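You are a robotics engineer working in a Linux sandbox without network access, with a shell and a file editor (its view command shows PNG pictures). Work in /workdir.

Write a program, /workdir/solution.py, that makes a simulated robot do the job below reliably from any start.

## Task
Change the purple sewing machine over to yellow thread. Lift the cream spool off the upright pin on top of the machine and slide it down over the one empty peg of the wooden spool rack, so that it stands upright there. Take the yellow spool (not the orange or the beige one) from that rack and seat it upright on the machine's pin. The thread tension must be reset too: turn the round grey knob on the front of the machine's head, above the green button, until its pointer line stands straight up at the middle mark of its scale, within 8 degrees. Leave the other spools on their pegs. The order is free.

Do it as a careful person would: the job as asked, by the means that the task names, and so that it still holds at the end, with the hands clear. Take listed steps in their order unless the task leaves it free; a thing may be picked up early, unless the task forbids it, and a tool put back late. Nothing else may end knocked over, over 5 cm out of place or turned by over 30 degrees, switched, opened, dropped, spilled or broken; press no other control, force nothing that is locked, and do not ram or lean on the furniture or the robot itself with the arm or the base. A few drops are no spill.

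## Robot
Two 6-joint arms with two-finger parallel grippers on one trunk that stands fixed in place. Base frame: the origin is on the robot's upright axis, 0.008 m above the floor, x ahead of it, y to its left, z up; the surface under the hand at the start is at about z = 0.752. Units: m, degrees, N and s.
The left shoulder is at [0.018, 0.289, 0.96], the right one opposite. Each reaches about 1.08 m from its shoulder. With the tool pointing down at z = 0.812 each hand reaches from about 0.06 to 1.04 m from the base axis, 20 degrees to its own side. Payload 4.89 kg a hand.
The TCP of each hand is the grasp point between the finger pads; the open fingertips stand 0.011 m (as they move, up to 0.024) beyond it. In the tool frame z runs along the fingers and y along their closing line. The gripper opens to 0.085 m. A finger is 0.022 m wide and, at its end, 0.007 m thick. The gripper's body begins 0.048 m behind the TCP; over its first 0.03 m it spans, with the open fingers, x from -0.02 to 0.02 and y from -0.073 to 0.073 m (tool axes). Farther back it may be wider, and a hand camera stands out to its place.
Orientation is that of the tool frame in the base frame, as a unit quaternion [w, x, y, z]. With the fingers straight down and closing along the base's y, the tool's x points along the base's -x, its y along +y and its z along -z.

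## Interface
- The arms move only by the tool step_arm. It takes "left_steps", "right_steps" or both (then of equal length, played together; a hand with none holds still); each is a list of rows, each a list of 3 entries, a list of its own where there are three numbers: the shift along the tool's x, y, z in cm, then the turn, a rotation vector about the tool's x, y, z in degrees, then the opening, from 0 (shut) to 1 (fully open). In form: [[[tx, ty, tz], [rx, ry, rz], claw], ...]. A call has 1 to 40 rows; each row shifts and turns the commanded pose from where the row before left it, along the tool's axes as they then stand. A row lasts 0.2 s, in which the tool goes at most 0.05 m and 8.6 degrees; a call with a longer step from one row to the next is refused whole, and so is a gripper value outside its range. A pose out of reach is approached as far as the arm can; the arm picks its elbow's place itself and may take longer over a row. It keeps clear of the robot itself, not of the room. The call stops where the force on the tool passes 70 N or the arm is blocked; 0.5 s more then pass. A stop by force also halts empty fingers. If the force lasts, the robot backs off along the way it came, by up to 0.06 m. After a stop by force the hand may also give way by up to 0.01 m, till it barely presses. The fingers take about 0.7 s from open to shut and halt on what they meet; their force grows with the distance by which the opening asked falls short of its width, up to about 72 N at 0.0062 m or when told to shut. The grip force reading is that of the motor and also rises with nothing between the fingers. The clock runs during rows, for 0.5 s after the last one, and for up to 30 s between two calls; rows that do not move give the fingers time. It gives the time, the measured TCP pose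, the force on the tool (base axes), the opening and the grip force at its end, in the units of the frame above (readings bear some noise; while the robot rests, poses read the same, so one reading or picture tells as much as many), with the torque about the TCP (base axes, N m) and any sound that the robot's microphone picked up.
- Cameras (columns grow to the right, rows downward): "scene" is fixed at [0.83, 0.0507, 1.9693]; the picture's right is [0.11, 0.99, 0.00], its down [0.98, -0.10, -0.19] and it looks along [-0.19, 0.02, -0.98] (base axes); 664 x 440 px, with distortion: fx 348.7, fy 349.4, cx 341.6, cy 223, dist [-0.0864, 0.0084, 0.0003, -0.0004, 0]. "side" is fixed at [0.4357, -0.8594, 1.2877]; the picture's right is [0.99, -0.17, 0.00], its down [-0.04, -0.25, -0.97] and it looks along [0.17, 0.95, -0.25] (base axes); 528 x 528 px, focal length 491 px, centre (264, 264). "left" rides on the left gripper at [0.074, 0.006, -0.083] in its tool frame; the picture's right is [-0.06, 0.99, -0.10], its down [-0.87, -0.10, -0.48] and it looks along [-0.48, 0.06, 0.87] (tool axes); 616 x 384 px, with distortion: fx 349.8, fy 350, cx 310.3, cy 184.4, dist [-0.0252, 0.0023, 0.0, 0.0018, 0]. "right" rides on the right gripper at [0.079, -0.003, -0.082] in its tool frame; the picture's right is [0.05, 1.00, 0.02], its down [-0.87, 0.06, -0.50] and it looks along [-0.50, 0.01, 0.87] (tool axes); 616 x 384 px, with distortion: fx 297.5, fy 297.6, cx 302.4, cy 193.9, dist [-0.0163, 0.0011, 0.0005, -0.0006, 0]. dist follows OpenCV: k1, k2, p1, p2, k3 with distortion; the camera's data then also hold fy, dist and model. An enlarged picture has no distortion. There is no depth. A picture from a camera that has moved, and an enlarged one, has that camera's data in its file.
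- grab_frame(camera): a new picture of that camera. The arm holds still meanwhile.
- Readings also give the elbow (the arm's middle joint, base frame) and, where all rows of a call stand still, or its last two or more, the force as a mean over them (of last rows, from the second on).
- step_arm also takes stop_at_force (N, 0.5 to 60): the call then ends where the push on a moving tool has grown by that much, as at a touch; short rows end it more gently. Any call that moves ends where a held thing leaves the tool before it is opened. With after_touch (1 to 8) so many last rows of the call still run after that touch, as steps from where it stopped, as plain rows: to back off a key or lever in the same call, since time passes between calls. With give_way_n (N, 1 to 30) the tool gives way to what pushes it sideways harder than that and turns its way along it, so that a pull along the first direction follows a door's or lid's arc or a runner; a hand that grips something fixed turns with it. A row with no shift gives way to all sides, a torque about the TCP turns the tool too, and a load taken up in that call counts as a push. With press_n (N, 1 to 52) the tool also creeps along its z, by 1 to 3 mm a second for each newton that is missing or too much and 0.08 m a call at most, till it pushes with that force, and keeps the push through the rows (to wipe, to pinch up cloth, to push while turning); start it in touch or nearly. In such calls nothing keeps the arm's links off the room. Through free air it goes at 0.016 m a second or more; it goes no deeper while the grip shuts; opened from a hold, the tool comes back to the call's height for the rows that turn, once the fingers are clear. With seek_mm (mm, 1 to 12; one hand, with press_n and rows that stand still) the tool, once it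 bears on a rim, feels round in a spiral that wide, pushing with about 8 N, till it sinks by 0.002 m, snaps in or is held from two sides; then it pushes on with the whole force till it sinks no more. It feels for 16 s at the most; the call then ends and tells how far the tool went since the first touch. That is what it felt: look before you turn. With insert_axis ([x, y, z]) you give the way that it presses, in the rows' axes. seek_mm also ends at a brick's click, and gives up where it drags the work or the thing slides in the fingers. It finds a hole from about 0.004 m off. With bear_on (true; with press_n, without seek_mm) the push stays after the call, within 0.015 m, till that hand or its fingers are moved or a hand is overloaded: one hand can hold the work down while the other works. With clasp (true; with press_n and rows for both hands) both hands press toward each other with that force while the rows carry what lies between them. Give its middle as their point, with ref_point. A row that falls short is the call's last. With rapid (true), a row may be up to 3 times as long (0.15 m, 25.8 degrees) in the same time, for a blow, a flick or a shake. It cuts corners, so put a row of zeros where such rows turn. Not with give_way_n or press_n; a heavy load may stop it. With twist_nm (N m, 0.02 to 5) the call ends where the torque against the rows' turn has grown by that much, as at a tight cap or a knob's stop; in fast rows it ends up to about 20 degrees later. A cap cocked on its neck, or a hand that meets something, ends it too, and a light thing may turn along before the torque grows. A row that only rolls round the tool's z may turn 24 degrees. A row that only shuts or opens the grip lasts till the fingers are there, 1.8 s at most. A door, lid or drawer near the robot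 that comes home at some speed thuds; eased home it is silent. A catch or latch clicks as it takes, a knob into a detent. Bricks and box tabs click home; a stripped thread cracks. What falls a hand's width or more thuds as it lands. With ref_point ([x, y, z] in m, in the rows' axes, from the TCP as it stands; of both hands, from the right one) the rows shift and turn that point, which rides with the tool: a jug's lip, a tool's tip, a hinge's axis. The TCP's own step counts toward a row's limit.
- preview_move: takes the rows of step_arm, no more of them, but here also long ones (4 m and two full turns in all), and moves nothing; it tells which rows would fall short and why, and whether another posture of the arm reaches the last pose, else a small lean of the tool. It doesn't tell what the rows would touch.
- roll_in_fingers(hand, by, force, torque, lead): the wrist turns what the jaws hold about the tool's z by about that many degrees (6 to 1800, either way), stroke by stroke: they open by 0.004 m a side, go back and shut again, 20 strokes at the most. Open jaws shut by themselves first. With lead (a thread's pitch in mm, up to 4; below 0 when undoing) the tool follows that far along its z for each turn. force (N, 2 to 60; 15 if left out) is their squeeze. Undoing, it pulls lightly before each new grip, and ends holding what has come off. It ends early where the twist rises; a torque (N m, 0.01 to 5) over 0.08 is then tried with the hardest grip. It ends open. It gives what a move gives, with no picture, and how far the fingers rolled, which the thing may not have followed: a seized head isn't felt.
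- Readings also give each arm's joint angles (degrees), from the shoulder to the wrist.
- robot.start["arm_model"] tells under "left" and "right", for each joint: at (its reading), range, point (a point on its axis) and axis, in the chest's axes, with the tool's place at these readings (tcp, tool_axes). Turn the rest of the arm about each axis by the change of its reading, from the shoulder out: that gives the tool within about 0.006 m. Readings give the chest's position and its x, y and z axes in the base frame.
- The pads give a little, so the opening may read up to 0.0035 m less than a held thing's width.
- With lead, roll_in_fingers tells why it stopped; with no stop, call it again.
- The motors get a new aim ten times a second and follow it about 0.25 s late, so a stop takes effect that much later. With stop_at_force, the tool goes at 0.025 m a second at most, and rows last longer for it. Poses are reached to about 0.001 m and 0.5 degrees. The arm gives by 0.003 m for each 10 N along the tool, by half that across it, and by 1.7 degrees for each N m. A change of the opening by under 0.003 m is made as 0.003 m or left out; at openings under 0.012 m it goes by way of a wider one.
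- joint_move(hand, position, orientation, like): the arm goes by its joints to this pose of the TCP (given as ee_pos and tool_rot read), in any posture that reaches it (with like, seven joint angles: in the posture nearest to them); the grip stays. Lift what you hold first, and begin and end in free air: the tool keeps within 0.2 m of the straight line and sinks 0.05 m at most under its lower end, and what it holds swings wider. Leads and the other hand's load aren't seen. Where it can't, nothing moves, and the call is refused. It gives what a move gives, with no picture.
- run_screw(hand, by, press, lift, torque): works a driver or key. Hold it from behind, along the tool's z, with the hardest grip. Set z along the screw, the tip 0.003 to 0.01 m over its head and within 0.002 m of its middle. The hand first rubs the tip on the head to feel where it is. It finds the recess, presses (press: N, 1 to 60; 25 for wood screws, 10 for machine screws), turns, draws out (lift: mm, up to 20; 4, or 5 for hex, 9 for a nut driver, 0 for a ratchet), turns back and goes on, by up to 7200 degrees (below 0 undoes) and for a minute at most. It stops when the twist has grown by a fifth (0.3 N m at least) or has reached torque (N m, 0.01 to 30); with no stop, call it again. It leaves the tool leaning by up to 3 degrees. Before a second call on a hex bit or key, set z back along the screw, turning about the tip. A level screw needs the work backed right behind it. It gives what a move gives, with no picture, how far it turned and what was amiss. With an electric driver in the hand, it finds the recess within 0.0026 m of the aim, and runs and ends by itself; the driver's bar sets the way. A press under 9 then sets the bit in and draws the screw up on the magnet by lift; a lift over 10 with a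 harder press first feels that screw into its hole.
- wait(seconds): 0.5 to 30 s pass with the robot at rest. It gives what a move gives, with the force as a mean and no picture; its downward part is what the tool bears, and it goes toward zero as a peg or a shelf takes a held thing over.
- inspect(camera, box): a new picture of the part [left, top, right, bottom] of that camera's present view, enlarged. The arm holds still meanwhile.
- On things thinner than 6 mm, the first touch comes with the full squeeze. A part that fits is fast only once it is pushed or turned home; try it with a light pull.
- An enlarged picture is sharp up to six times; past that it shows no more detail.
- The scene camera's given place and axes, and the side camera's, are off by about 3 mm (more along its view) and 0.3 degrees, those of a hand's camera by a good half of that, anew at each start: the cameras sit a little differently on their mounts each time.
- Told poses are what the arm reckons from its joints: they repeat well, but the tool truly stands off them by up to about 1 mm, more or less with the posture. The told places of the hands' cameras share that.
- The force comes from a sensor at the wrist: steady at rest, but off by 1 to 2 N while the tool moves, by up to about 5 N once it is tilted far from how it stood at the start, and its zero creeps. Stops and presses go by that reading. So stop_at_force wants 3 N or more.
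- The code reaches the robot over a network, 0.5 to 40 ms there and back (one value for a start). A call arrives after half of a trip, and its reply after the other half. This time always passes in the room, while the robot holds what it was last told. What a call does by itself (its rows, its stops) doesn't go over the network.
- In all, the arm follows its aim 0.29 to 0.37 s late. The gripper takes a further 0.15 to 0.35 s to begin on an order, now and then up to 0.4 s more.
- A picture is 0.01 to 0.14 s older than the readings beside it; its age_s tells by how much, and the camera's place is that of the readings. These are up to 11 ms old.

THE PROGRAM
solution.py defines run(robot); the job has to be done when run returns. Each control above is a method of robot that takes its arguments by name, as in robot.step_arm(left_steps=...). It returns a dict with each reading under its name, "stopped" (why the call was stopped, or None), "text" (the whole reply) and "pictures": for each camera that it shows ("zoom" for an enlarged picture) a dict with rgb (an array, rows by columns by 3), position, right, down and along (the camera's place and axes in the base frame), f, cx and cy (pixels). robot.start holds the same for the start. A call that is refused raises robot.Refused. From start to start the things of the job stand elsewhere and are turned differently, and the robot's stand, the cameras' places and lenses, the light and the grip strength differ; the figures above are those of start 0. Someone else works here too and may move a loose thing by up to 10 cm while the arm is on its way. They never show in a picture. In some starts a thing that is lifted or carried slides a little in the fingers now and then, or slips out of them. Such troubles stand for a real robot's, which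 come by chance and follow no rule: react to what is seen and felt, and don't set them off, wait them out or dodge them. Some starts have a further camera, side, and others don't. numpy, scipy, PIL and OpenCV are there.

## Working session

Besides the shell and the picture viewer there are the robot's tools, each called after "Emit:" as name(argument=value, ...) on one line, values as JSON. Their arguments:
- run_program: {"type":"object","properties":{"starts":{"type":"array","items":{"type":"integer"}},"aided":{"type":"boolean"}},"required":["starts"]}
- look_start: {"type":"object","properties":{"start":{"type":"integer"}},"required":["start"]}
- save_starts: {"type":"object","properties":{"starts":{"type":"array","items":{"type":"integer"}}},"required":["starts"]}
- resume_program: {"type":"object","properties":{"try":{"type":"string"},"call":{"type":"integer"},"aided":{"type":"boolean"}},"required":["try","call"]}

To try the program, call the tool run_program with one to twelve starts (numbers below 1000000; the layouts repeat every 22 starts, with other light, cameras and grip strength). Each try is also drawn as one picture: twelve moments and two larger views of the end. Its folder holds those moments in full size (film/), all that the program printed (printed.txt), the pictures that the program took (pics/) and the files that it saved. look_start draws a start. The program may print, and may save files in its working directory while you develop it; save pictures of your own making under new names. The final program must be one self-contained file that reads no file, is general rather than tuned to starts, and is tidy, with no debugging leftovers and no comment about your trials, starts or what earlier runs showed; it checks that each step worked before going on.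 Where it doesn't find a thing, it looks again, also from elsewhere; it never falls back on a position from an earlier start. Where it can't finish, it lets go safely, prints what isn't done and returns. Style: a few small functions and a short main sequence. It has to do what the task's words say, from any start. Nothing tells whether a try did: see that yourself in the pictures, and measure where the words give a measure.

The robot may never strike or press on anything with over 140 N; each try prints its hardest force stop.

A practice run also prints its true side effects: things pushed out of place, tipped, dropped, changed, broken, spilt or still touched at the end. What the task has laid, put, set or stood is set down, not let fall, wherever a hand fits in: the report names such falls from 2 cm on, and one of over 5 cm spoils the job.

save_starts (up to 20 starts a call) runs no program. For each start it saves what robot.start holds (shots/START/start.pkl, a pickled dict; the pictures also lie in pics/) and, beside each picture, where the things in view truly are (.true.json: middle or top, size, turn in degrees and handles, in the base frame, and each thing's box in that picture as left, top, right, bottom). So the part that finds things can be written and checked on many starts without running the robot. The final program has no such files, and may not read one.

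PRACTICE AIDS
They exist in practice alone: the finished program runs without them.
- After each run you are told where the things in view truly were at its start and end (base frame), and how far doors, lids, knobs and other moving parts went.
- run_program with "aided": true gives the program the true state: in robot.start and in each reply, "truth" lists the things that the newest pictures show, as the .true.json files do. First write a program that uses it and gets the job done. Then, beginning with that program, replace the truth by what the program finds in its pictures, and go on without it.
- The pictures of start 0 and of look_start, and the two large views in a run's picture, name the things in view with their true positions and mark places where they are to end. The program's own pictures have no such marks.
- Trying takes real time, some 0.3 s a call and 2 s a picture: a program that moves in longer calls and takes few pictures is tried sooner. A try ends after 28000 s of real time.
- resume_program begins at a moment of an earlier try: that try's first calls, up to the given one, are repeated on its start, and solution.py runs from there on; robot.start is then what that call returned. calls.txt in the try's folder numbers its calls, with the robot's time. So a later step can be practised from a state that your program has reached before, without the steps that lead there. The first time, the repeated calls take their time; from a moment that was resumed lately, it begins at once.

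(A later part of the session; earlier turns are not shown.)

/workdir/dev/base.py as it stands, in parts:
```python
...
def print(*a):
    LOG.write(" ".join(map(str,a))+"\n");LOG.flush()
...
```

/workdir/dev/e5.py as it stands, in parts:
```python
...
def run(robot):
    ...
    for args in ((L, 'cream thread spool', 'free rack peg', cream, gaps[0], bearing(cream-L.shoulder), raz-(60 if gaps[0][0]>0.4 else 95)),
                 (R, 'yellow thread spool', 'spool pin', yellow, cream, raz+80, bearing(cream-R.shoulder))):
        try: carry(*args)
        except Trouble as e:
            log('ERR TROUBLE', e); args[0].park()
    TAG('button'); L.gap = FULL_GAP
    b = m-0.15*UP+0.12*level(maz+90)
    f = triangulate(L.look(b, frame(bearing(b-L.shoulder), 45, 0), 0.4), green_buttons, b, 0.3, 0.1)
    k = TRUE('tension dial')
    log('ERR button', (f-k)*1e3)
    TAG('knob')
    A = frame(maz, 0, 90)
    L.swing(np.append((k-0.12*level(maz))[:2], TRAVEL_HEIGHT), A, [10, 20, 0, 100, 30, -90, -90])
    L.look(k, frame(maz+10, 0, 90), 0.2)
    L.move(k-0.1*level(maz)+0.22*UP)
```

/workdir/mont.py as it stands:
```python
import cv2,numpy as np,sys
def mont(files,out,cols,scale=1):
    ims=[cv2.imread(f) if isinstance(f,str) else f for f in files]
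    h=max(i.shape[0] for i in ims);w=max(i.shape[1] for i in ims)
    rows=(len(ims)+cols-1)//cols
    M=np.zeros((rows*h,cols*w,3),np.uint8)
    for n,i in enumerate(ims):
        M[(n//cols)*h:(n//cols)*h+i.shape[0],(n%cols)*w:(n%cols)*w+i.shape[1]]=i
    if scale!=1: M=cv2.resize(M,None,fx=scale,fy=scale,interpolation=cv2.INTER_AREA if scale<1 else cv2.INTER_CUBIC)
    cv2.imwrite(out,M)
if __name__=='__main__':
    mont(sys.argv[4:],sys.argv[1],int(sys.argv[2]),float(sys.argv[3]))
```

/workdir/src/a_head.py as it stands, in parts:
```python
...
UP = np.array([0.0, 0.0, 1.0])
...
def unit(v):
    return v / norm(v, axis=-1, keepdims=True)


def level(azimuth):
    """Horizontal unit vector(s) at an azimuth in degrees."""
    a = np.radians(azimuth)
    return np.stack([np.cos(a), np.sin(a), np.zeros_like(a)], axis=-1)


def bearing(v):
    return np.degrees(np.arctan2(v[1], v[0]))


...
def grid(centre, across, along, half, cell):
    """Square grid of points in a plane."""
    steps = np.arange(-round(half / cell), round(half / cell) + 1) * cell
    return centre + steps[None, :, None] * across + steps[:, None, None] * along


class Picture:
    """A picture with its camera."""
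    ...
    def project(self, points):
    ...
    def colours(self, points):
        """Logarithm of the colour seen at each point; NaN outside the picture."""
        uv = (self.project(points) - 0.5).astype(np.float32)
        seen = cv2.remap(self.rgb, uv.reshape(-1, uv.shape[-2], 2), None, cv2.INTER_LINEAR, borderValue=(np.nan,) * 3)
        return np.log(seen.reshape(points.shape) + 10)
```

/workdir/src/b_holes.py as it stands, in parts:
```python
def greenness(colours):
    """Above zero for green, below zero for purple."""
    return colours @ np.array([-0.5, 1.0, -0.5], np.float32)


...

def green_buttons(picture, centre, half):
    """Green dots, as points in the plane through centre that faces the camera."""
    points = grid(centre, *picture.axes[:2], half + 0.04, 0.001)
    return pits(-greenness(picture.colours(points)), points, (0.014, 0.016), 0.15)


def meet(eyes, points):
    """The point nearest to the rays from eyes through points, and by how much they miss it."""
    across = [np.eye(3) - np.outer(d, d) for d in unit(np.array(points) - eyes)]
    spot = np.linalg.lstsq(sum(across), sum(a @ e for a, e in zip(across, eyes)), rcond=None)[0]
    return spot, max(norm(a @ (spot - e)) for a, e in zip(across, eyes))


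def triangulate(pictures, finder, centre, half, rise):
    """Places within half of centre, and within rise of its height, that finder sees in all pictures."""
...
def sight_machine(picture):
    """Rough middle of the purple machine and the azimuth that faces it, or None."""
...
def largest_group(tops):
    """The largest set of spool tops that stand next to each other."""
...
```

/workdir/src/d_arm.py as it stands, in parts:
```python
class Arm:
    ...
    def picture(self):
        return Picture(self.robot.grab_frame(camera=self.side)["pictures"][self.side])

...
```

View /workdir/my/a.png

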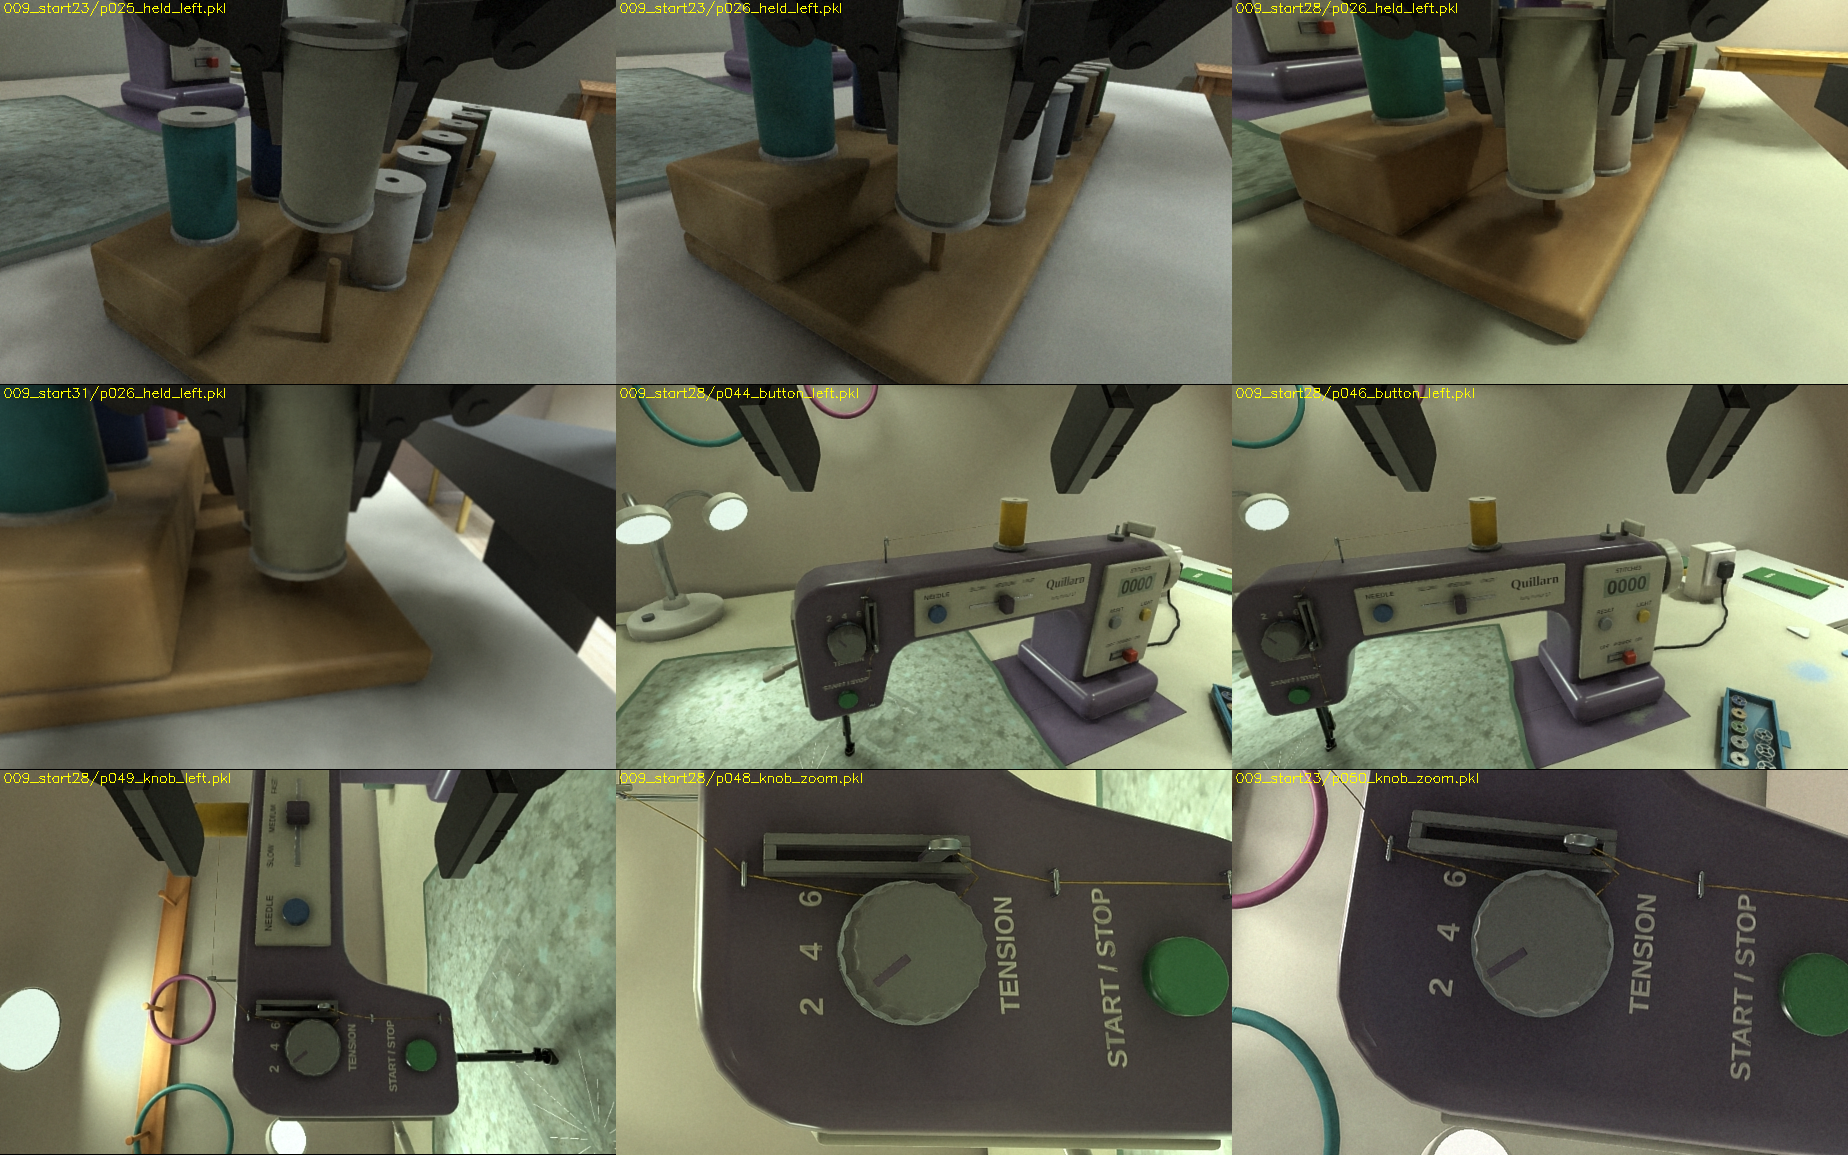

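```bash
cd /workdir && grep -m1 -A2 "ERR seat " runs/009_start32/log.txt | tail -1 | cut -c140-420; cat > src/c_fits.py <<'E'


def edge(picture, points, across):
    """How clearly an edge runs along each row of points, from 0 to 1."""
    step = P['w'] * across * norm(points - picture.eye, axis=-1, keepdims=True)
    change = np.nan_to_num(picture.colours(points + step) - picture.colours(points - step))
    change = norm(ndimage.uniform_filter1d(change, 5, axis=-2), axis=-1)
    return np.mean(change / (change + P['sat']), axis=-1)


def sides(picture, middle, axis, radius, length):
    """How clearly both sides of a cylinder show."""
    across = unit(np.cross(axis, picture.eye - middle))
    line = middle + axis * length * np.linspace(-0.5, 0.5, 40)[:, None]
    return sum(edge(picture, line + r * across, across) for r in (-radius, radius)) / 2


def rim(picture, middle, axis, radius):
    """How clearly the near half of a circle shows."""
    across = unit(np.cross(axis, picture.eye - middle))
    angles = np.linspace(-1.2, 1.2, 25)[:, None]
    return edge(picture, middle + radius * (np.sin(angles) * across + np.cos(angles) * np.cross(across, axis)), axis)


def best_fit(score, spans):
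    """The values within plus or minus spans that score highest, and their score."""
    found = differential_evolution(lambda x: -score(x.T[:, None]), [(-s, s) for s in spans], strategy=P['strat'],
                                   popsize=P['pop'], maxiter=P['it'], tol=0.001, polish=False, updating="deferred", vectorized=True)
    return found.x, -found.fun


def fit_peg(pictures, foot):
    """Where the bare peg near foot stands, and how clearly it shows."""
    def score(x):
        middle = foot + 0.022 * UP + x * [1, 1, 0]
        return np.mean([sides(picture, middle, UP, PEG_RADIUS + x[..., 2:], 0.03) for picture in pictures], axis=0)

    x, clarity = best_fit(score, (0.01, 0.01, 0.0003))
    return foot + x * [1, 1, 0], clarity, x[2]


def fit_spool(picture, middle, axis, hinge):
    """Middle and axis of a spool that may have slid from there and tipped about hinge, and how clearly it shows."""
    def pose(x):
        return middle + x[..., :3] @ [np.cross(hinge, axis), hinge, axis], unit(axis + x[..., 3:] * np.cross(hinge, axis))

    def score(x):
        centre, up = pose(x)
        rims = [rim(picture, centre + end * h * up, up, SPOOL_RADIUS)
                for end in (-1, 1) for h in (SPOOL_LENGTH / 2, SPOOL_LENGTH / 2 - FLANGE)]
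        return (np.mean(rims, axis=0) + sides(picture, centre, up, THREAD_RADIUS, 0.8 * SPOOL_LENGTH)) / 2

    x, clarity = best_fit(score, (0.014, 0.006, 0.014, 0.4))
    return *pose(x), clarity
E
cat > t3.py <<'E'
exec(open('src/a_head.py').read()+open('src/b_holes.py').read()+open('src/c_fits.py').read())
import pickle,glob,time,sys
from mont import mont
np.set_printoptions(precision=1,suppress=True,linewidth=200)
P=dict(w=0.0035,sat=0.3,strat='rand1bin',pop=40,it=100)
PEG_RADIUS,SPOOL_RADIUS,THREAD_RADIUS,SPOOL_LENGTH,FLANGE=0.0023,0.016,0.0152,0.055,0.002
def load(f):
    d=pickle.load(open(f,'rb'));d['P']=Picture(d);s=d['side']
    d['p']=np.array(d['reply'][s+'_ee_pos']);d['R']=Rotation.from_quat(np.roll(d['reply'][s+'_tool_rot'],-1)).as_matrix()
    return d
def draw(d,c,up,Z=3):
    p=d['P'];im=cv2.resize(np.uint8(255*(d['rgb'][:,:,::-1]/255)**0.6),None,fx=Z,fy=Z,interpolation=cv2.INTER_CUBIC)
    a=unit(np.cross(up,p.eye-c));f=np.cross(a,up);t=np.linspace(-1.57,1.57,13)[:,None]
    pts=[c+h*up+SPOOL_RADIUS*(np.sin(t)*a+np.cos(t)*f) for h in (-SPOOL_LENGTH/2,-SPOOL_LENGTH/2+FLANGE,SPOOL_LENGTH/2-FLANGE,SPOOL_LENGTH/2)]+[c+t*0.014*up+s*THREAD_RADIUS*a for s in (-1,1)]
    for u,v in p.project(np.vstack(pts))*Z: cv2.circle(im,(int(u),int(v)),1,(0,0,255),-1)
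    u=int(p.project(c)[0]*Z)
    return im[-1:-260*Z:-1,u+70*Z:u-70*Z:-1]
if __name__=='__main__':
    ims=[]
    for r in sorted(glob.glob('runs/009*')):
        for s,name in (('left','cream thread spool'),('right','yellow thread spool')):
            fs=sorted(glob.glob(f'{r}/p*_held_{s}.pkl'))
            if len(fs)<3: continue
            d=load(fs[2]);T=d['truth'][name];t0=time.time()
            c,up,q=fit_spool(d['P'],d['p']-0.012*UP,UP,d['R'][:,1])
            B=np.array([np.cross(d['R'][:,1],UP),d['R'][:,1],UP])
            print(r[-2:],s,B@(c-T['centre'])*1e3,'tilt %.1f'%np.degrees(up@B[0]),T['tilt'],'q %.2f t %.1f'%(q,time.time()-t0))
            ims.append(draw(d,c,up))
    mont(ims[:4],'my/a.png',4)
E
python t3.py
```

```text
8] None | ["left joints allow a turn about the tool's z of: [90.0, -250.0]"]
22 right [ 0.9 -1.8 -0.3] tilt -0.6 1 q 0.68 t 0.6
23 left [0.7 0.5 1.7] tilt -11.5 11 q 0.69 t 0.7
23 right [ 1.  -0.6 -1.2] tilt 2.5 0 q 0.68 t 0.6
25 left [1.5 3.2 1.2] tilt -3.6 0 q 0.49 t 0.7
25 right [-1.9 -0.6  1.1] tilt 0.6 1 q 0.72 t 0.6
26 left [-1.7 -0.3  1.2] tilt -0.6 1 q 0.67 t 0.7
26 right [ 2.2 -3.  -1. ] tilt -2.1 0 q 0.69 t 0.6
27 left [ 1.4 -0.4 -0.3] tilt 0.9 0 q 0.61 t 0.7
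27 right [1.5 1.1 0.7] tilt 0.2 0 q 0.69 t 0.5
28 left [0.  1.3 0.7] tilt -1.8 2 q 0.67 t 0.6
28 right [ 1.1 -0.3  0.3] tilt -2.6 0 q 0.69 t 0.6
31 left [ 3.2 -3.  -2.5] tilt -0.7 2 q 0.47 t 0.6
31 right [ 2.  -1.9 -0.4] tilt 1.4 0 q 0.71 t 0.6
32 left [1.4 0.4 0.1] tilt 0.8 0 q 0.54 t 0.7
32 right [ 0.6  0.  -0.2] tilt -3.0 1 q 0.64 t 0.7
```

View /workdir/my/a.png

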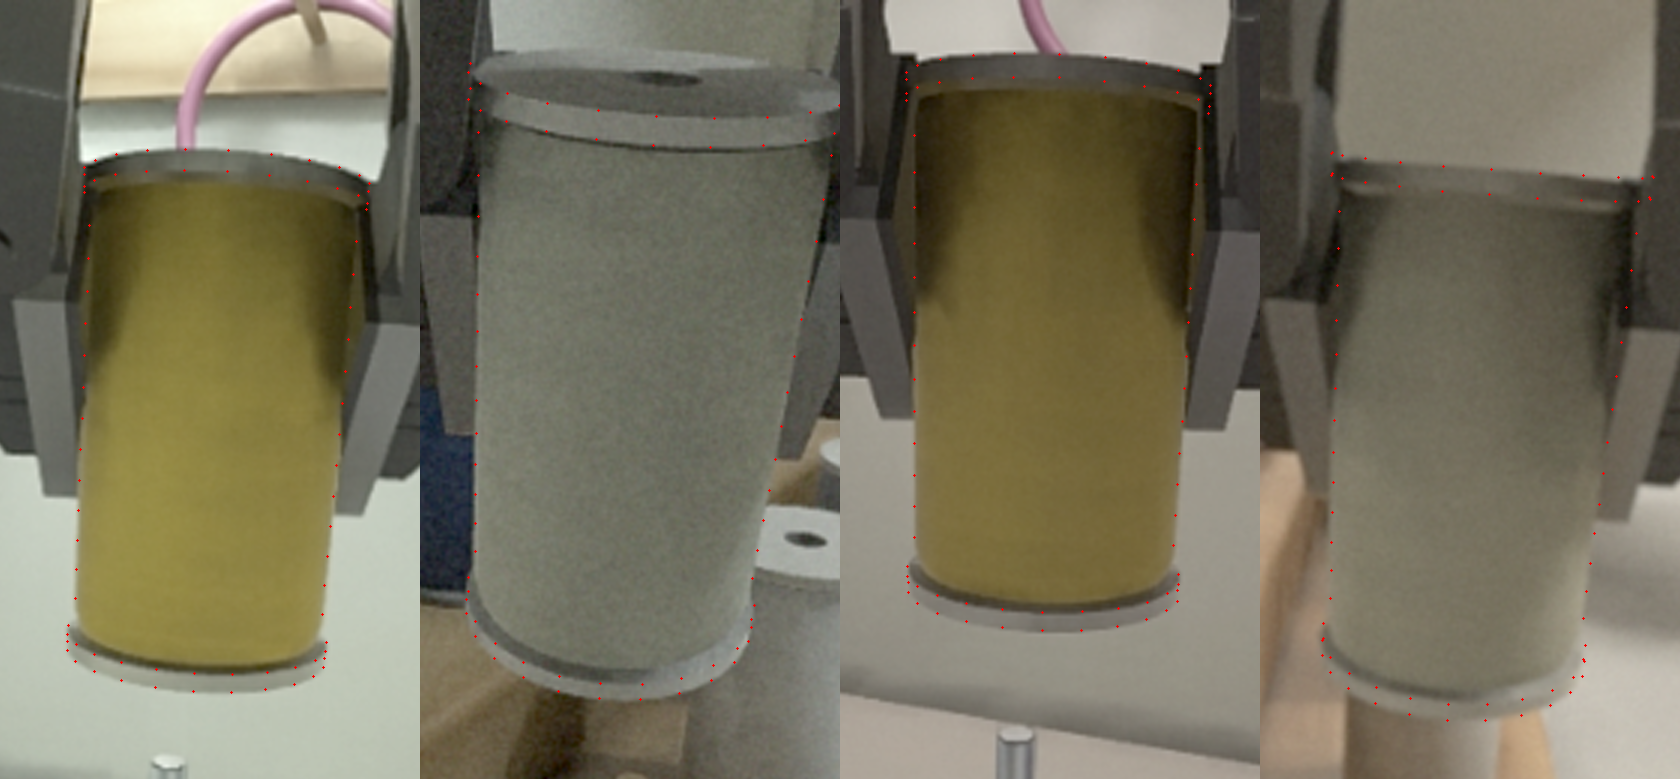

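```bash
cd /workdir && python - <<'E'
s=open('src/c_fits.py').read()
s=s.replace('''        rims = [rim(picture, centre + end * h * up, up, SPOOL_RADIUS)
                for end in (-1, 1) for h in (SPOOL_LENGTH / 2, SPOOL_LENGTH / 2 - FLANGE)]
''','''        rims = [rim(picture, centre + end * (SPOOL_LENGTH / 2 - inset) * up, up, radius) for end in (-1, 1)
                for inset, radius in ((0, SPOOL_RADIUS), (FLANGE, SPOOL_RADIUS), (FLANGE, P.get('r3',THREAD_RADIUS)))]
''')
open('src/c_fits.py','w').write(s)
E
cat > t4.py <<'E'
import t3
from t3 import *
from scipy.optimize import minimize
D=[]
for r in sorted(glob.glob('runs/009*')):
    for s,name in (('left','cream thread spool'),('right','yellow thread spool')):
        fs=sorted(glob.glob(f'{r}/p*_held_{s}.pkl'))
        for f in fs[1:2]:
            d=load(f);T=d['truth'][name]
            if T['tilt']>1: continue
            c,up,q=fit_spool(d['P'],d['p']-0.012*UP,UP,d['R'][:,1])
            p=d['P'];row=[]
            rs=np.arange(0.0145,0.0165,0.00002)
            for h in (-0.02,-0.01,0,0.01,0.02):
                a=unit(np.cross(UP,p.eye-c));line=c+UP*(h+np.linspace(-.004,.004,15)[:,None])
                row.append(np.mean([rs[np.argmax(edge(p,line+sg*rs[:,None,None]*a,a))] for sg in (-1,1)]))
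            hs=np.arange(-0.030,-0.0235,0.00005)
            e=rim(p,c+hs[:,None,None]*UP,UP,0.016);pk=[hs[i]*1e3 for i in range(1,len(hs)-1) if e[i]==e[max(0,i-8):i+9].max() and e[i]>0.3]
            e=rim(p,c-hs[:,None,None]*UP,UP,0.016);pk2=[-hs[i]*1e3 for i in range(1,len(hs)-1) if e[i]==e[max(0,i-8):i+9].max() and e[i]>0.3]
            print(r[-2:],s,' '.join('%.2f'%(v*1e3) for v in row),np.array(pk),np.array(pk2),'tilt %.1f'%np.degrees(up@np.cross(d['R'][:,1],UP)),T['tilt'])
E
python t4.py
```

```text
22 left 15.16 15.36 15.36 15.12 15.28 [-27.4 -25.4 -23.9] [27.4 25.5 24.5] tilt 0.6 0
22 right 15.05 15.21 15.27 15.16 15.07 [-27.5 -25.1 -24. ] [27.6 25.5 24.4] tilt 1.1 0
23 left 15.15 15.13 15.40 14.92 14.74 [-27.4 -25.3 -23.6] [27.6 25.7] tilt 1.1 0
23 right 15.04 15.19 15.21 15.77 15.59 [-27.5 -25.2 -23.9] [27.5 25.5 24.4] tilt 0.4 0
25 left 14.99 15.29 15.32 16.41 15.56 [-27.3 -25.2 -23.6] [27.2 25.4 24.6] tilt -0.6 0
25 right 15.24 15.37 15.43 15.24 15.26 [-27.4 -25.3 -23.7] [28.  25.7 25. ] tilt 1.9 0
26 left 15.21 15.31 15.26 15.15 15.27 [-27.5 -25.4 -23.8] [27.8 25.7 25. ] tilt 1.7 0
26 right 15.07 15.41 15.87 15.71 16.16 [-27.6 -25.1 -23.9] [27.4 25.5 24.6] tilt -0.3 0
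27 left 15.27 15.53 15.58 15.24 16.32 [-27.4 -25.2] [28.3 25.7] tilt 2.0 0
27 right 14.83 15.17 15.39 15.25 15.49 [-27.5 -25.2 -24.1] [27.3 25.4 24.2] tilt -0.6 0
28 left 15.05 15.27 15.32 14.94 14.77 [-27.4 -25.3 -23.8] [29.9 27.8 25.8 25. ] tilt 1.6 0
28 right 15.10 15.19 15.26 15.93 15.80 [-27.5 -25.1 -23.7] [27.5 25.5 24.6] tilt -0.1 0
31 left 15.26 15.49 15.34 14.85 16.28 [-27.3 -25.1 -23.6] [25.4] tilt -0.4 0
31 right 15.20 15.44 15.32 15.11 15.51 [-27.5 -25.3 -23.6] [29.5 27.8 25.1] tilt 1.2 0
32 left 14.94 15.33 15.38 15.00 14.86 [-27.5 -25.3 -23.9] [27.6 25.8 24.9] tilt 1.3 0
32 right 15.28 15.52 15.27 15.27 15.07 [-27.4 -25.2 -23.6] [26.6 25.9] tilt 0.9 0
```

```bash
cd /workdir && cat > t5.py <<'E'
import t3
from t3 import *
C=[]
for r in sorted(glob.glob('runs/009*'))+['runs/008_start24']:
    for s,name,dst in (('left','cream thread spool','free rack peg'),('right','yellow thread spool','spool pin')):
        fs=sorted(glob.glob(f'{r}/p*_peg_{s}.pkl'))
        if len(fs)<3: continue
        raw=[load(f) for f in fs];z=[load('%s/p%03d_peg_zoom.pkl'%(r,int(f.split('/')[-1][1:4])+1)) for f in fs]
        C.append((r[-2:]+s[0],name,dst,raw,z))
def held():
    out=[]
    for n,name,dst,raw,z in C:
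        row=[]
        for d in raw:
            T=d['truth'][name];B=np.array([np.cross(d['R'][:,1],UP),d['R'][:,1],UP])
            ax=UP if T['tilt']<6 or n=='23l' else unit(UP+0.14*B[0])
            c,up,q=fit_spool(d['P'],d['p']-0.012*ax,ax,d['R'][:,1]);t=np.degrees(up@B[0])
            row.append([*(B@(c-T['centre'])*1e3),t-np.sign(t)*T['tilt'],q*10])
        out.append(row)
    return np.array(out)
def pegs(zoom):
    out=[]
    for n,name,dst,raw,z in C:
        d=raw[0];g=np.array(d['truth'][dst]['top']);B=np.array([np.cross(d['R'][:,1],UP),d['R'][:,1],UP])
        f,q,dr=fit_peg([x['P'] for x in (z if zoom else raw)],g+[0.003,-0.002,0.002])
        out.append([*(B@(f-g)*1e3)[:2],q*10,dr*1e3])
    return np.array(out)
if __name__=='__main__':
    t3.FLANGE=0.0022;P['r3']=0.0136
    H=held();A=pegs(0);P['w']=0.002;Z=pegs(1)
    for c,h,a,z in zip(C,H,A,Z): print(c[0],'held',h.mean(0),'sd',h.std(0)[[0,3]],'raw',a[:2]-h.mean(0)[:2],a[2:],'zoom',z[:2]-h.mean(0)[:2],z[2:])
    np.set_printoptions(precision=2)
    for X in (A,Z): e=X[:,:2]-H.mean(1)[:,:2];print(e.mean(0),e.std(0))
    print('tilt',H[...,3].mean(),H[...,3].std())
E
python t5.py
```

```text
22l held [ 3.  -1.5 -1.5  2.9  6. ] sd [0.1 0.3] raw [0.5 0.3] [6.5 0.3] zoom [-0.7  0. ] [6.6 0. ]
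22r held [ 1.  -1.9 -1.4  2.4  6.5] sd [0.2 0.5] raw [-1.2  0.2] [ 7.5 -0.1] zoom [-1.5  0.2] [ 8.  -0.1]
23l held [1.  0.3 0.9 0.2 6.4] sd [0.5 0.3] raw [0.1 0. ] [6.1 0. ] zoom [1.5 0. ] [6.1 0.2]
23r held [ 0.8 -0.6 -1.   1.2  6.8] sd [0.2 0.7] raw [-1.3  0.5] [ 7.9 -0.1] zoom [-1.5  0.4] [ 8.1 -0.2]
25l held [ 3.9  3.7 -0.9  1.3  5.4] sd [0.1 0.2] raw [-3.3  0. ] [ 6.9 -0.3] zoom [-1.2 -0.3] [ 7.1 -0.1]
25r held [-1.3 -0.8  1.  -0.2  7. ] sd [0.2 0.1] raw [-0.7 -0.4] [ 7.8 -0. ] zoom [-0.5 -0.6] [ 7.9 -0.2]
26l held [-1.2  0.   0.8  0.9  6.4] sd [0.5 1.2] raw [-1.1  0.3] [ 7.  -0.3] zoom [0.2 0.2] [6.9 0. ]
26r held [ 1.5 -2.3 -1.6  2.1  6.8] sd [0.4 0.4] raw [-3.  -0.8] [ 7.7 -0.3] zoom [-3.5 -0.9] [ 8.2 -0.1]
27l held [ 1.7 -0.4 -0.1  1.   5.7] sd [0.4 0.3] raw [-0.8 -1.6] [6.1 0. ] zoom [-1.1 -1.5] [6.6 0.1]
27r held [ 1.4  0.5 -0.2 -0.9  6.6] sd [0.1 0.8] raw [ 0.2 -0.3] [ 7.7 -0.3] zoom [-0.4 -0.6] [ 6.4 -0.1]
28l held [1.9 1.9 0.1 2.3 6.3] sd [0.1 0.6] raw [-1.2  0.4] [ 6.8 -0. ] zoom [-1.4  0.2] [ 6.8 -0. ]
28r held [-0.2 -1.2 -0.2  1.5  6.7] sd [0.3 0.9] raw [-1.5  1.3] [ 7.6 -0.1] zoom [-2.1  1.2] [ 8.1 -0.1]
31l held [ 2.5 -2.2 -2.2  0.8  4.3] sd [0.1 1. ] raw [-0.7 -0.3] [ 5.9 -0. ] zoom [-0.6 -0.4] [ 6.4 -0. ]
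31r held [ 1.9 -1.7 -0.1  1.5  7. ] sd [0.3 0.4] raw [-1.6  0.6] [ 8.  -0.1] zoom [-1.4  0.4] [ 8.2 -0.2]
32l held [ 1.9  0.1 -0.2  3.5  5.6] sd [0.2 0.2] raw [-2.4 -0.5] [ 7.  -0.3] zoom [-1.6 -0.5] [ 7.3 -0.1]
32r held [-0.3 -0.2 -1.7  1.2  6.6] sd [0.3 0.7] raw [-0.7  0.8] [ 8.  -0.1] zoom [-1.1  0.8] [8.1 0. ]
24l held [1.  1.9 3.1 0.1 6.3] sd [0.2 0.7] raw [-0.3  0.1] [ 7. -0.] zoom [-0.5  0. ] [6.8 0. ]
24r held [ 0.7  0.3 -1.2  0.9  6.4] sd [0.3 0.5] raw [-0.2  0. ] [ 6.8 -0.3] zoom [-0.9 -0. ] [ 7.8 -0.1]
[-1.07  0.04] [1.02 0.62]
[-1.02 -0.07] [0.98 0.61]
tilt 1.252061547328588 1.250991740247262
```

```bash
cd /workdir && cat > t6.py <<'E'
import t3,t5
from t5 import *
np.set_printoptions(precision=2)
AA={}
for w,sat,zoom in ((0.0035,0.3,0),(0.002,0.3,0),(0.002,1.0,0),(0.002,1.0,1)):
    P.update(w=w,sat=sat);AA[w,sat,zoom]=A=pegs(zoom);print('peg',w,sat,zoom,A.mean(0),A.std(0))
for c in C: del c[3][1:]
for w,sat,r3,tr in ((0.0035,0.3,0.0136,0.0152),(0.0035,0.3,0.0140,0.0152),(0.002,0.3,0.014,0.0152),(0.002,1.0,0.014,0.0152),(0.002,0.3,0.0140,0.0150),(0.002,0.15,0.0140,0.0151)):
    P.update(w=w,sat=sat,r3=r3);t3.THREAD_RADIUS=tr;t3.FLANGE=0.0022
    H=held()[:,0];foot=H[:,0]-27.5*np.radians(H[:,3])
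    print(w,sat,r3,tr,'tilt %.1f %.1f'%(H[:,3].mean(),H[:,3].std()),'qmin %.1f'%H[:,4].min(),['%.2f %.2f %.1f'%((A[:,0]-foot).mean(),(A[:,0]-foot).std(),abs(A[:,0]-foot).max()) for A in AA.values()])
E
python t6.py
```

```text
peg 0.0035 0.3 0 [ 0.11 -0.18  7.13 -0.12] [1.42 1.68 0.67 0.15]
peg 0.002 0.3 0 [ 0.23 -0.24  6.39 -0.14] [1.3  1.66 0.81 0.14]
peg 0.002 1.0 0 [ 0.39 -0.26  3.68 -0.14] [1.4  1.64 0.78 0.14]
peg 0.002 1.0 1 [ 0.47 -0.33  4.74 -0.04] [2.04 1.65 0.81 0.09]
0.0035 0.3 0.0136 0.0152 tilt 1.3 1.3 qmin 4.7 ['-0.41 0.90 2.4', '-0.28 0.84 2.0', '-0.12 0.77 1.7', '-0.05 1.45 4.6']
0.0035 0.3 0.014 0.0152 tilt 1.0 1.3 qmin 4.7 ['-0.58 0.87 2.5', '-0.46 0.82 2.1', '-0.30 0.74 1.5', '-0.23 1.45 4.4']
0.002 0.3 0.014 0.0152 tilt 1.2 1.3 qmin 3.9 ['-0.32 0.87 2.5', '-0.20 0.81 2.0', '-0.04 0.70 1.6', '0.03 1.47 4.8']
0.002 1.0 0.014 0.0152 tilt 0.9 1.2 qmin 2.0 ['0.16 1.09 3.4', '0.28 1.11 3.5', '0.44 1.34 4.0', '0.52 1.90 5.0']
0.002 0.3 0.014 0.015 tilt 0.6 1.2 qmin 3.9 ['0.84 1.52 3.7', '0.97 1.45 3.6', '1.12 1.58 3.8', '1.20 1.97 4.8']
0.002 0.15 0.014 0.0151 tilt 0.8 1.2 qmin 5.0 ['-0.10 0.96 2.1', '0.02 0.89 1.7', '0.18 0.83 1.6', '0.26 1.43 4.6']
```

```bash
cd /workdir && python - <<'E'
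s=open('src/b_holes.py').read()
i=s.index('def green_buttons');j=s.index('def meet')
s=s[:i]+'''def green_buttons(picture, centre, half):
    """Green dots, as points in the plane through centre that faces the camera."""
    points = grid(centre, *picture.axes[:2], half + 0.04, 0.001)
    red, green, blue = np.moveaxis(np.nan_to_num(picture.colours(points)), -1, 0)
    lead = green - np.maximum(red, blue)
    dots = cv2.GaussianBlur(lead, (0, 0), 5) - cv2.GaussianBlur(lead, (0, 0), 12)
    return points[(dots > 0.1) & (dots == ndimage.maximum_filter(dots, 41))]


'''+s[j:]
open('src/b_holes.py','w').write(s)
s=open('src/c_fits.py').read()
s+='''

def fit_knob(pictures, face, azimuth, span):
    """Middle of the grey knob's face, its pointer's clockwise angle from straight up, and the pointer's contrast."""
    axes = np.array([level(azimuth), level(azimuth - 90), UP])
    ring = level(np.arange(0, 360, 8)) @ np.roll(axes, 2, axis=0)

    def grey(points):
        return np.mean([np.nan_to_num(greenness(picture.colours(points))) for picture in pictures], axis=(0, -1))

    def pointer(x):
        sin, cos = np.sin(x[..., 3:]), np.cos(x[..., 3:])
        line = face + x[..., :3] @ axes + (sin * axes[1] + cos * UP) * KNOB_RADIUS * np.linspace(0.42, 0.9, 16)[:, None]
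        across = 0.0022 * (cos * axes[1] - sin * UP)
        return np.minimum(grey(line + across), grey(line - across)) - grey(line)

    def score(x):
        centre = face + x[..., :3] @ axes
        disc = grey(centre + 0.7 * KNOB_RADIUS * ring) - grey(centre + 1.2 * KNOB_RADIUS * ring)
        return disc + 2 * pointer(x) + np.mean([edge(p, centre + KNOB_RADIUS * ring, ring) for p in pictures], axis=0) / 2

    x = best_fit(score, (span, span, span, np.pi))[0]
    return face + x[:3] @ axes, np.degrees(x[3]), pointer(x[None, None])[0]
'''
open('src/c_fits.py','w').write(s)
E
cat > t7.py <<'E'
import t3
from t3 import *
P.update(w=0.0025,sat=0.3,it=150);t3.KNOB_RADIUS=0.0162
for r in sorted(glob.glob('runs/009*')):
    B=[load(f) for f in sorted(glob.glob(f'{r}/p*_button_left.pkl'))];K=[load(f) for f in sorted(glob.glob(f'{r}/p*_knob_left.pkl'))]
    m,az=sight_machine(load(glob.glob(f'{r}/p*_scene_scene.pkl')[0].replace('xx',''))['P']) if 0 else sight_machine(Picture(pickle.load(open(glob.glob(f'{r}/p*_scene_scene.pkl')[0],'rb'))))
    b=m-0.15*UP+0.12*level(az+90);k=np.array(B[0]['truth']['tension dial']['centre']);A=np.array([level(az),level(az+90),UP])
    f=triangulate([d['P'] for d in B],green_buttons,b,0.3,0.1)
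    print(r[-2:],len(f),A@(f[0]-k)*1e3 if len(f) else None,end=' | ')
    for i in range(3):
        t0=time.time();c,a,q=fit_knob([d['P'] for d in K],k+[0.01,0.005,-0.006],az,0.025)
        print(A@(c-k)*1e3,'%.1f %.3f'%(a,q),end=' | ')
    print('%.1f'%(time.time()-t0))
E
python t7.py
```

```text
22 1 [  7.4   3.4 -69.1] | [-4.6 -0.7 -1.7] -36.4 0.077 | [-4.4 -0.7 -1.7] -36.3 0.076 | [-4.4 -0.7 -1.7] -36.1 0.076 | 0.8
23 1 [ 11.1   4.  -66.1] | [-7.  -4.1 -0.7] -35.3 0.106 | [-7.1 -4.1 -0.7] -35.7 0.106 | [-7.1 -4.1 -0.7] -35.5 0.106 | 0.7
25 1 [  9.9   8.8 -68.4] | [-3.7 -0.7  1.9] -34.4 0.069 | [-4.  -0.7  1.9] -34.4 0.070 | [-4.  -0.7  1.9] -34.4 0.070 | 0.8
26 1 [  5.4   5.4 -68.4] | [-7.   1.1 -0.4] -39.5 0.077 | [-6.8  1.2 -0.5] -39.2 0.077 | [-6.9  1.2 -0.4] -39.4 0.077 | 0.8
27 1 [ 10.    2.6 -70.3] | [-4.9 -0.2 -1.7] -35.8 0.084 | [-4.8 -0.2 -1.7] -35.9 0.084 | [-4.9 -0.2 -1.7] -35.8 0.084 | 0.7
28 1 [ 10.1   7.2 -68.3] | [-8.8 -2.1  0.2] -34.2 0.108 | [-8.8 -2.2  0.2] -34.5 0.108 | [-8.9 -2.2  0.2] -34.7 0.109 | 0.7
31 1 [  8.5   2.7 -70. ] | [-3.2 -0.1 -2.3] -39.9 0.086 | [-3.2 -0.1 -2.4] -39.8 0.086 | [-3.1 -0.1 -2.4] -39.6 0.087 | 0.7
32 1 [  7.1   5.  -66.9] | [-7.5 -0.8 -0.7] -36.6 0.051 | [-7.4 -0.9 -0.7] -36.8 0.050 | [-7.5 -0.9 -0.7] -36.9 0.051 | 0.6
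```

```bash
cd /workdir && cat > t8.py <<'E'
import t3
from t3 import *
P.update(w=0.0025,sat=0.3,it=150);t3.KNOB_RADIUS=0.0162
ims=[]
for r in sorted(glob.glob('runs/009*')):
    K=[load(f) for f in sorted(glob.glob(f'{r}/p*_knob_left.pkl'))]
    T=K[0]['truth']['tension dial'];az=bearing(T['axis']);k=np.array(T['centre'])
    c,a,q=fit_knob([d['P'] for d in K],k+[0.01,0.005,-0.006],az,0.025)
    g=grid(c,level(az-90),-UP,0.022,0.00015)
    im=np.exp(np.mean([d['P'].colours(g) for d in K],axis=0))[:,:,::-1];im=np.uint8(np.clip(im/np.median(im[100:200,100:200])*140,0,255)).copy()
    n=len(g)//2
    for t in range(0,360,20): cv2.circle(im,tuple(np.int32(n+level(t)[:2]*108)),1,(0,0,255),-1)
    for rr in (0,30,120): cv2.circle(im,tuple(np.int32(n+level(a-90)[:2]*rr)),2,(0,0,255),-1)
    ims.append(im)
mont(ims,'my/a.png',4)
E
python t8.py
```

```text
(no output)
```

View /workdir/my/a.png

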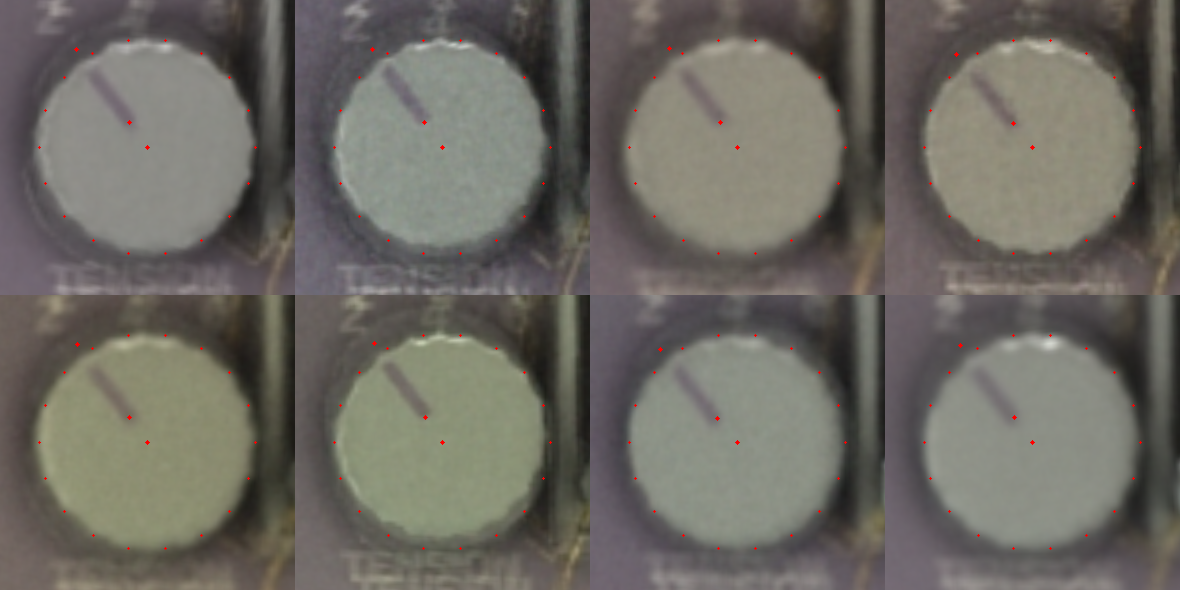

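```bash
cd /workdir && python - <<'E'
s=open('src/c_fits.py').read()
s=s[:s.index('def fit_knob')]+'''def fit_knob(pictures, face, azimuth, span):
    """Middle of the grey knob's face, its pointer's clockwise angle from straight up, and the pointer's contrast."""
    axes = np.array([level(azimuth - 90), UP, level(azimuth)])
    ring = level(np.arange(0, 360, 8)) @ axes

    def colour(points):
        return np.mean([np.nan_to_num(picture.colours(points)) for picture in pictures], axis=(0, -2))

    def pointer(x):
        angle = x[..., 3]
        line = face + (x[..., :3] + level(90 - angle) * KNOB_RADIUS * np.linspace(0.3, 0.83, 20)[:, None]) @ axes
        across = 0.0019 * level(-angle) @ axes
        return np.array([colour(line + side * across) - colour(line + 0.2 * side * across) for side in (-1, 1)])

    def score(x):
        centre = face + x[..., :3] @ axes
        disc = colour(centre + 0.7 * KNOB_RADIUS * ring) - colour(centre + 1.2 * KNOB_RADIUS * ring)
        outline = np.mean([edge(picture, centre + KNOB_RADIUS * ring, ring) for picture in pictures], axis=0)
        return greenness(disc) + 2 * greenness(pointer(x)).min(axis=0) + outline / 2

    x = best_fit(score, (span, span, span, 180))[0]
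    line = x + best_fit(lambda change: pointer(x + change)[..., 1].mean(axis=0), (0.002, 0.002, 0.004, 10))[0]
    return face + x[:3] @ axes, line[3], greenness(pointer(line)).min()
'''
open('src/c_fits.py','w').write(s)
E
sed -i 's/KNOB_RADIUS=0.0162/KNOB_RADIUS=0.016/' t7.py; cat >> t7.py <<'E'
    print('   far',*['%s %.1f %.3f'%(A@(c-k)*1e3,a,q) for c,a,q in [fit_knob([d['P'] for d in B],f[0]+0.06*UP,az,0.03)]],'wrong',['%.3f'%fit_knob([d['P'] for d in K],k+o,az,0.025)[2] for o in ([0,0,-0.06],[0,-0.07,0],[0,0.07,0],[0.08,0,0])])
E
python t7.py
```

```text
22 1 [  7.4   3.4 -69.1] | [-5.4 -0.6 -1.6] -38.7 0.082 | [-5.4 -0.6 -1.6] -38.8 0.082 | [-5.4 -0.5 -1.5] -38.6 0.082 | 1.1
   far [-8.9 -0.4 -1.8] -37.7 0.028 wrong ['0.036', '0.006', '-0.003', '0.002']
23 1 [ 11.1   4.  -66.1] | [-5.9 -3.9 -0.1] -38.4 0.098 | [-5.9 -3.9 -0.2] -38.9 0.098 | [-6.  -3.9 -0.2] -38.9 0.098 | 1.1
   far [-5.4 -1.3  2.4] -39.5 0.035 wrong ['0.055', '0.000', '0.000', '0.009']
25 1 [  9.9   8.8 -68.4] | [-4.6 -0.6  2.1] -38.2 0.068 | [-4.8 -0.6  2.1] -38.0 0.068 | [-4.7 -0.6  2.1] -38.3 0.068 | 1.0
   far [-4.7  3.5 -0.4] -38.7 0.020 wrong ['0.038', '0.008', '-0.010', '0.021']
26 1 [  5.4   5.4 -68.4] | [-7.6  1.2 -0.2] -38.1 0.075 | [-7.7  1.2 -0.2] -38.6 0.074 | [-7.8  1.2 -0.2] -38.6 0.074 | 1.0
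   far [-7.5  0.2 -2.5] -36.2 0.012 wrong ['0.023', '-0.009', '-0.008', '0.014']
27 1 [ 10.    2.6 -70.3] | [-5.7 -0.1 -1.5] -38.5 0.073 | [-5.6 -0.  -1.5] -38.1 0.073 | [-5.6 -0.  -1.6] -38.1 0.073 | 0.9
   far [-3.8 -1.4 -1.2] -34.8 0.022 wrong ['-0.036', '-0.006', '0.009', '-0.015']
28 1 [ 10.1   7.2 -68.3] | [-9.3 -2.1  0.4] -37.3 0.096 | [-9.2 -2.1  0.4] -37.4 0.096 | [-9.2 -2.   0.4] -37.4 0.095 | 1.2
   far [-4.6  1.7 -0.3] -36.6 0.032 wrong ['0.015', '-0.010', '0.002', '-0.003']
31 1 [  8.5   2.7 -70. ] | [-4.   0.2 -2.2] -37.8 0.082 | [-3.9  0.2 -2.2] -37.5 0.083 | [-3.8  0.2 -2.2] -37.7 0.082 | 1.0
   far [-5.5 -2.7 -3.1] -36.8 0.024 wrong ['0.032', '-0.001', '-0.001', '0.016']
32 1 [  7.1   5.  -66.9] | [-8.2 -0.8 -0.6] -37.3 0.054 | [-8.2 -0.8 -0.6] -37.8 0.054 | [-8.2 -0.8 -0.6] -37.6 0.054 | 0.9
   far [-7.7  0.4  0.9] -36.3 0.020 wrong ['-0.018', '0.001', '0.002', '0.016']
```

```bash
cd /workdir && cat > t9.py <<'E'
from t3 import *
import colorsys
def thread(picture, middle):
    front = unit((picture.eye - middle) * [1, 1, 0])
    points = grid(middle + 0.015 * front, np.cross(front, UP) / 2, UP, 0.014, 0.002)
    return np.nanmedian(picture.colours(points), axis=(0, 1))
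def hs(c):
    h,s,v=colorsys.rgb_to_hsv(*np.exp(c));return '%d/%.2f'%(h*360,s)
for r in sorted(glob.glob('runs/009*'))+['runs/008_start24']:
    B=[load(f) for f in sorted(glob.glob(f'{r}/p*_rack_*.pkl'))];Ps=[d['P'] for d in B]
    y=np.array(B[0]['truth']['yellow thread spool']['centre']);g=np.array(B[0]['truth']['free rack peg']['top'])
    tops=largest_group(triangulate(Ps,spool_ends,(y+g)/2+0.04*UP,0.28,0.08));tops=sorted(tops,key=lambda t:norm(t-y))
    w=np.median(Ps[1].colours(np.array(tops)[:,None]+0.01*level(np.arange(0,360,30))),axis=(0,1))
    cs=[np.mean([thread(p,t-0.0275*UP) for p in Ps],axis=0) for t in tops]
    o=[]
    for s,n in (('right','yellow thread spool'),('left','cream thread spool')):
        d=load(glob.glob(f'{r}/p*_between_{s}.pkl')[0]);o.append(hs(thread(d['P'],np.array(d['truth'][n]['centre']))))
    print(r[-2:],np.int32(np.exp(w)-10),*[hs(cs[i]) for i in (0,1,2,3,5)],'| wb',*[hs(cs[i]-w) for i in (0,1,2,3,5)],'| near',*o)
E
python t9.py
```

```text
22 [204 199 191] 41/0.70 23/0.72 82/0.33 26/0.44 34/0.37 | wb 42/0.68 23/0.70 88/0.30 25/0.40 34/0.32 | near 47/0.65 49/0.20
23 [161 166 158] 47/0.62 27/0.67 93/0.28 32/0.33 40/0.31 | wb 44/0.61 25/0.66 91/0.25 26/0.32 33/0.30 | near 43/0.60 67/0.16
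25 [214 197 173] 36/0.73 22/0.75 70/0.38 25/0.50 31/0.45 | wb 40/0.67 23/0.69 87/0.30 24/0.39 32/0.32 | near 39/0.69 44/0.26
26 [155 151 127] 44/0.74 28/0.77 79/0.39 33/0.50 39/0.44 | wb 44/0.69 27/0.72 91/0.28 29/0.39 36/0.33 | near 42/0.81 49/0.29
27 [172 170 137] 42/0.72 24/0.74 78/0.43 29/0.49 38/0.45 | wb 41/0.66 21/0.68 89/0.30 20/0.37 31/0.32 | near 40/0.65 52/0.31
28 [153 156 125] 43/0.74 23/0.74 82/0.42 31/0.49 41/0.45 | wb 40/0.68 19/0.68 90/0.29 20/0.38 32/0.33 | near 40/0.71 57/0.29
31 [173 177 162] 48/0.71 29/0.76 92/0.33 33/0.43 42/0.34 | wb 46/0.70 27/0.75 94/0.27 28/0.39 36/0.30 | near 45/0.74 59/0.18
32 [181 181 170] 40/0.66 24/0.69 81/0.33 31/0.38 36/0.33 | wb 40/0.64 23/0.67 84/0.29 28/0.35 33/0.30 | near 47/0.65 50/0.20
24 [254 254 234] 43/0.64 87/0.32 26/0.69 29/0.44 37/0.37 | wb 43/0.61 92/0.27 25/0.67 26/0.39 34/0.32 | near 47/0.66 49/0.23
```

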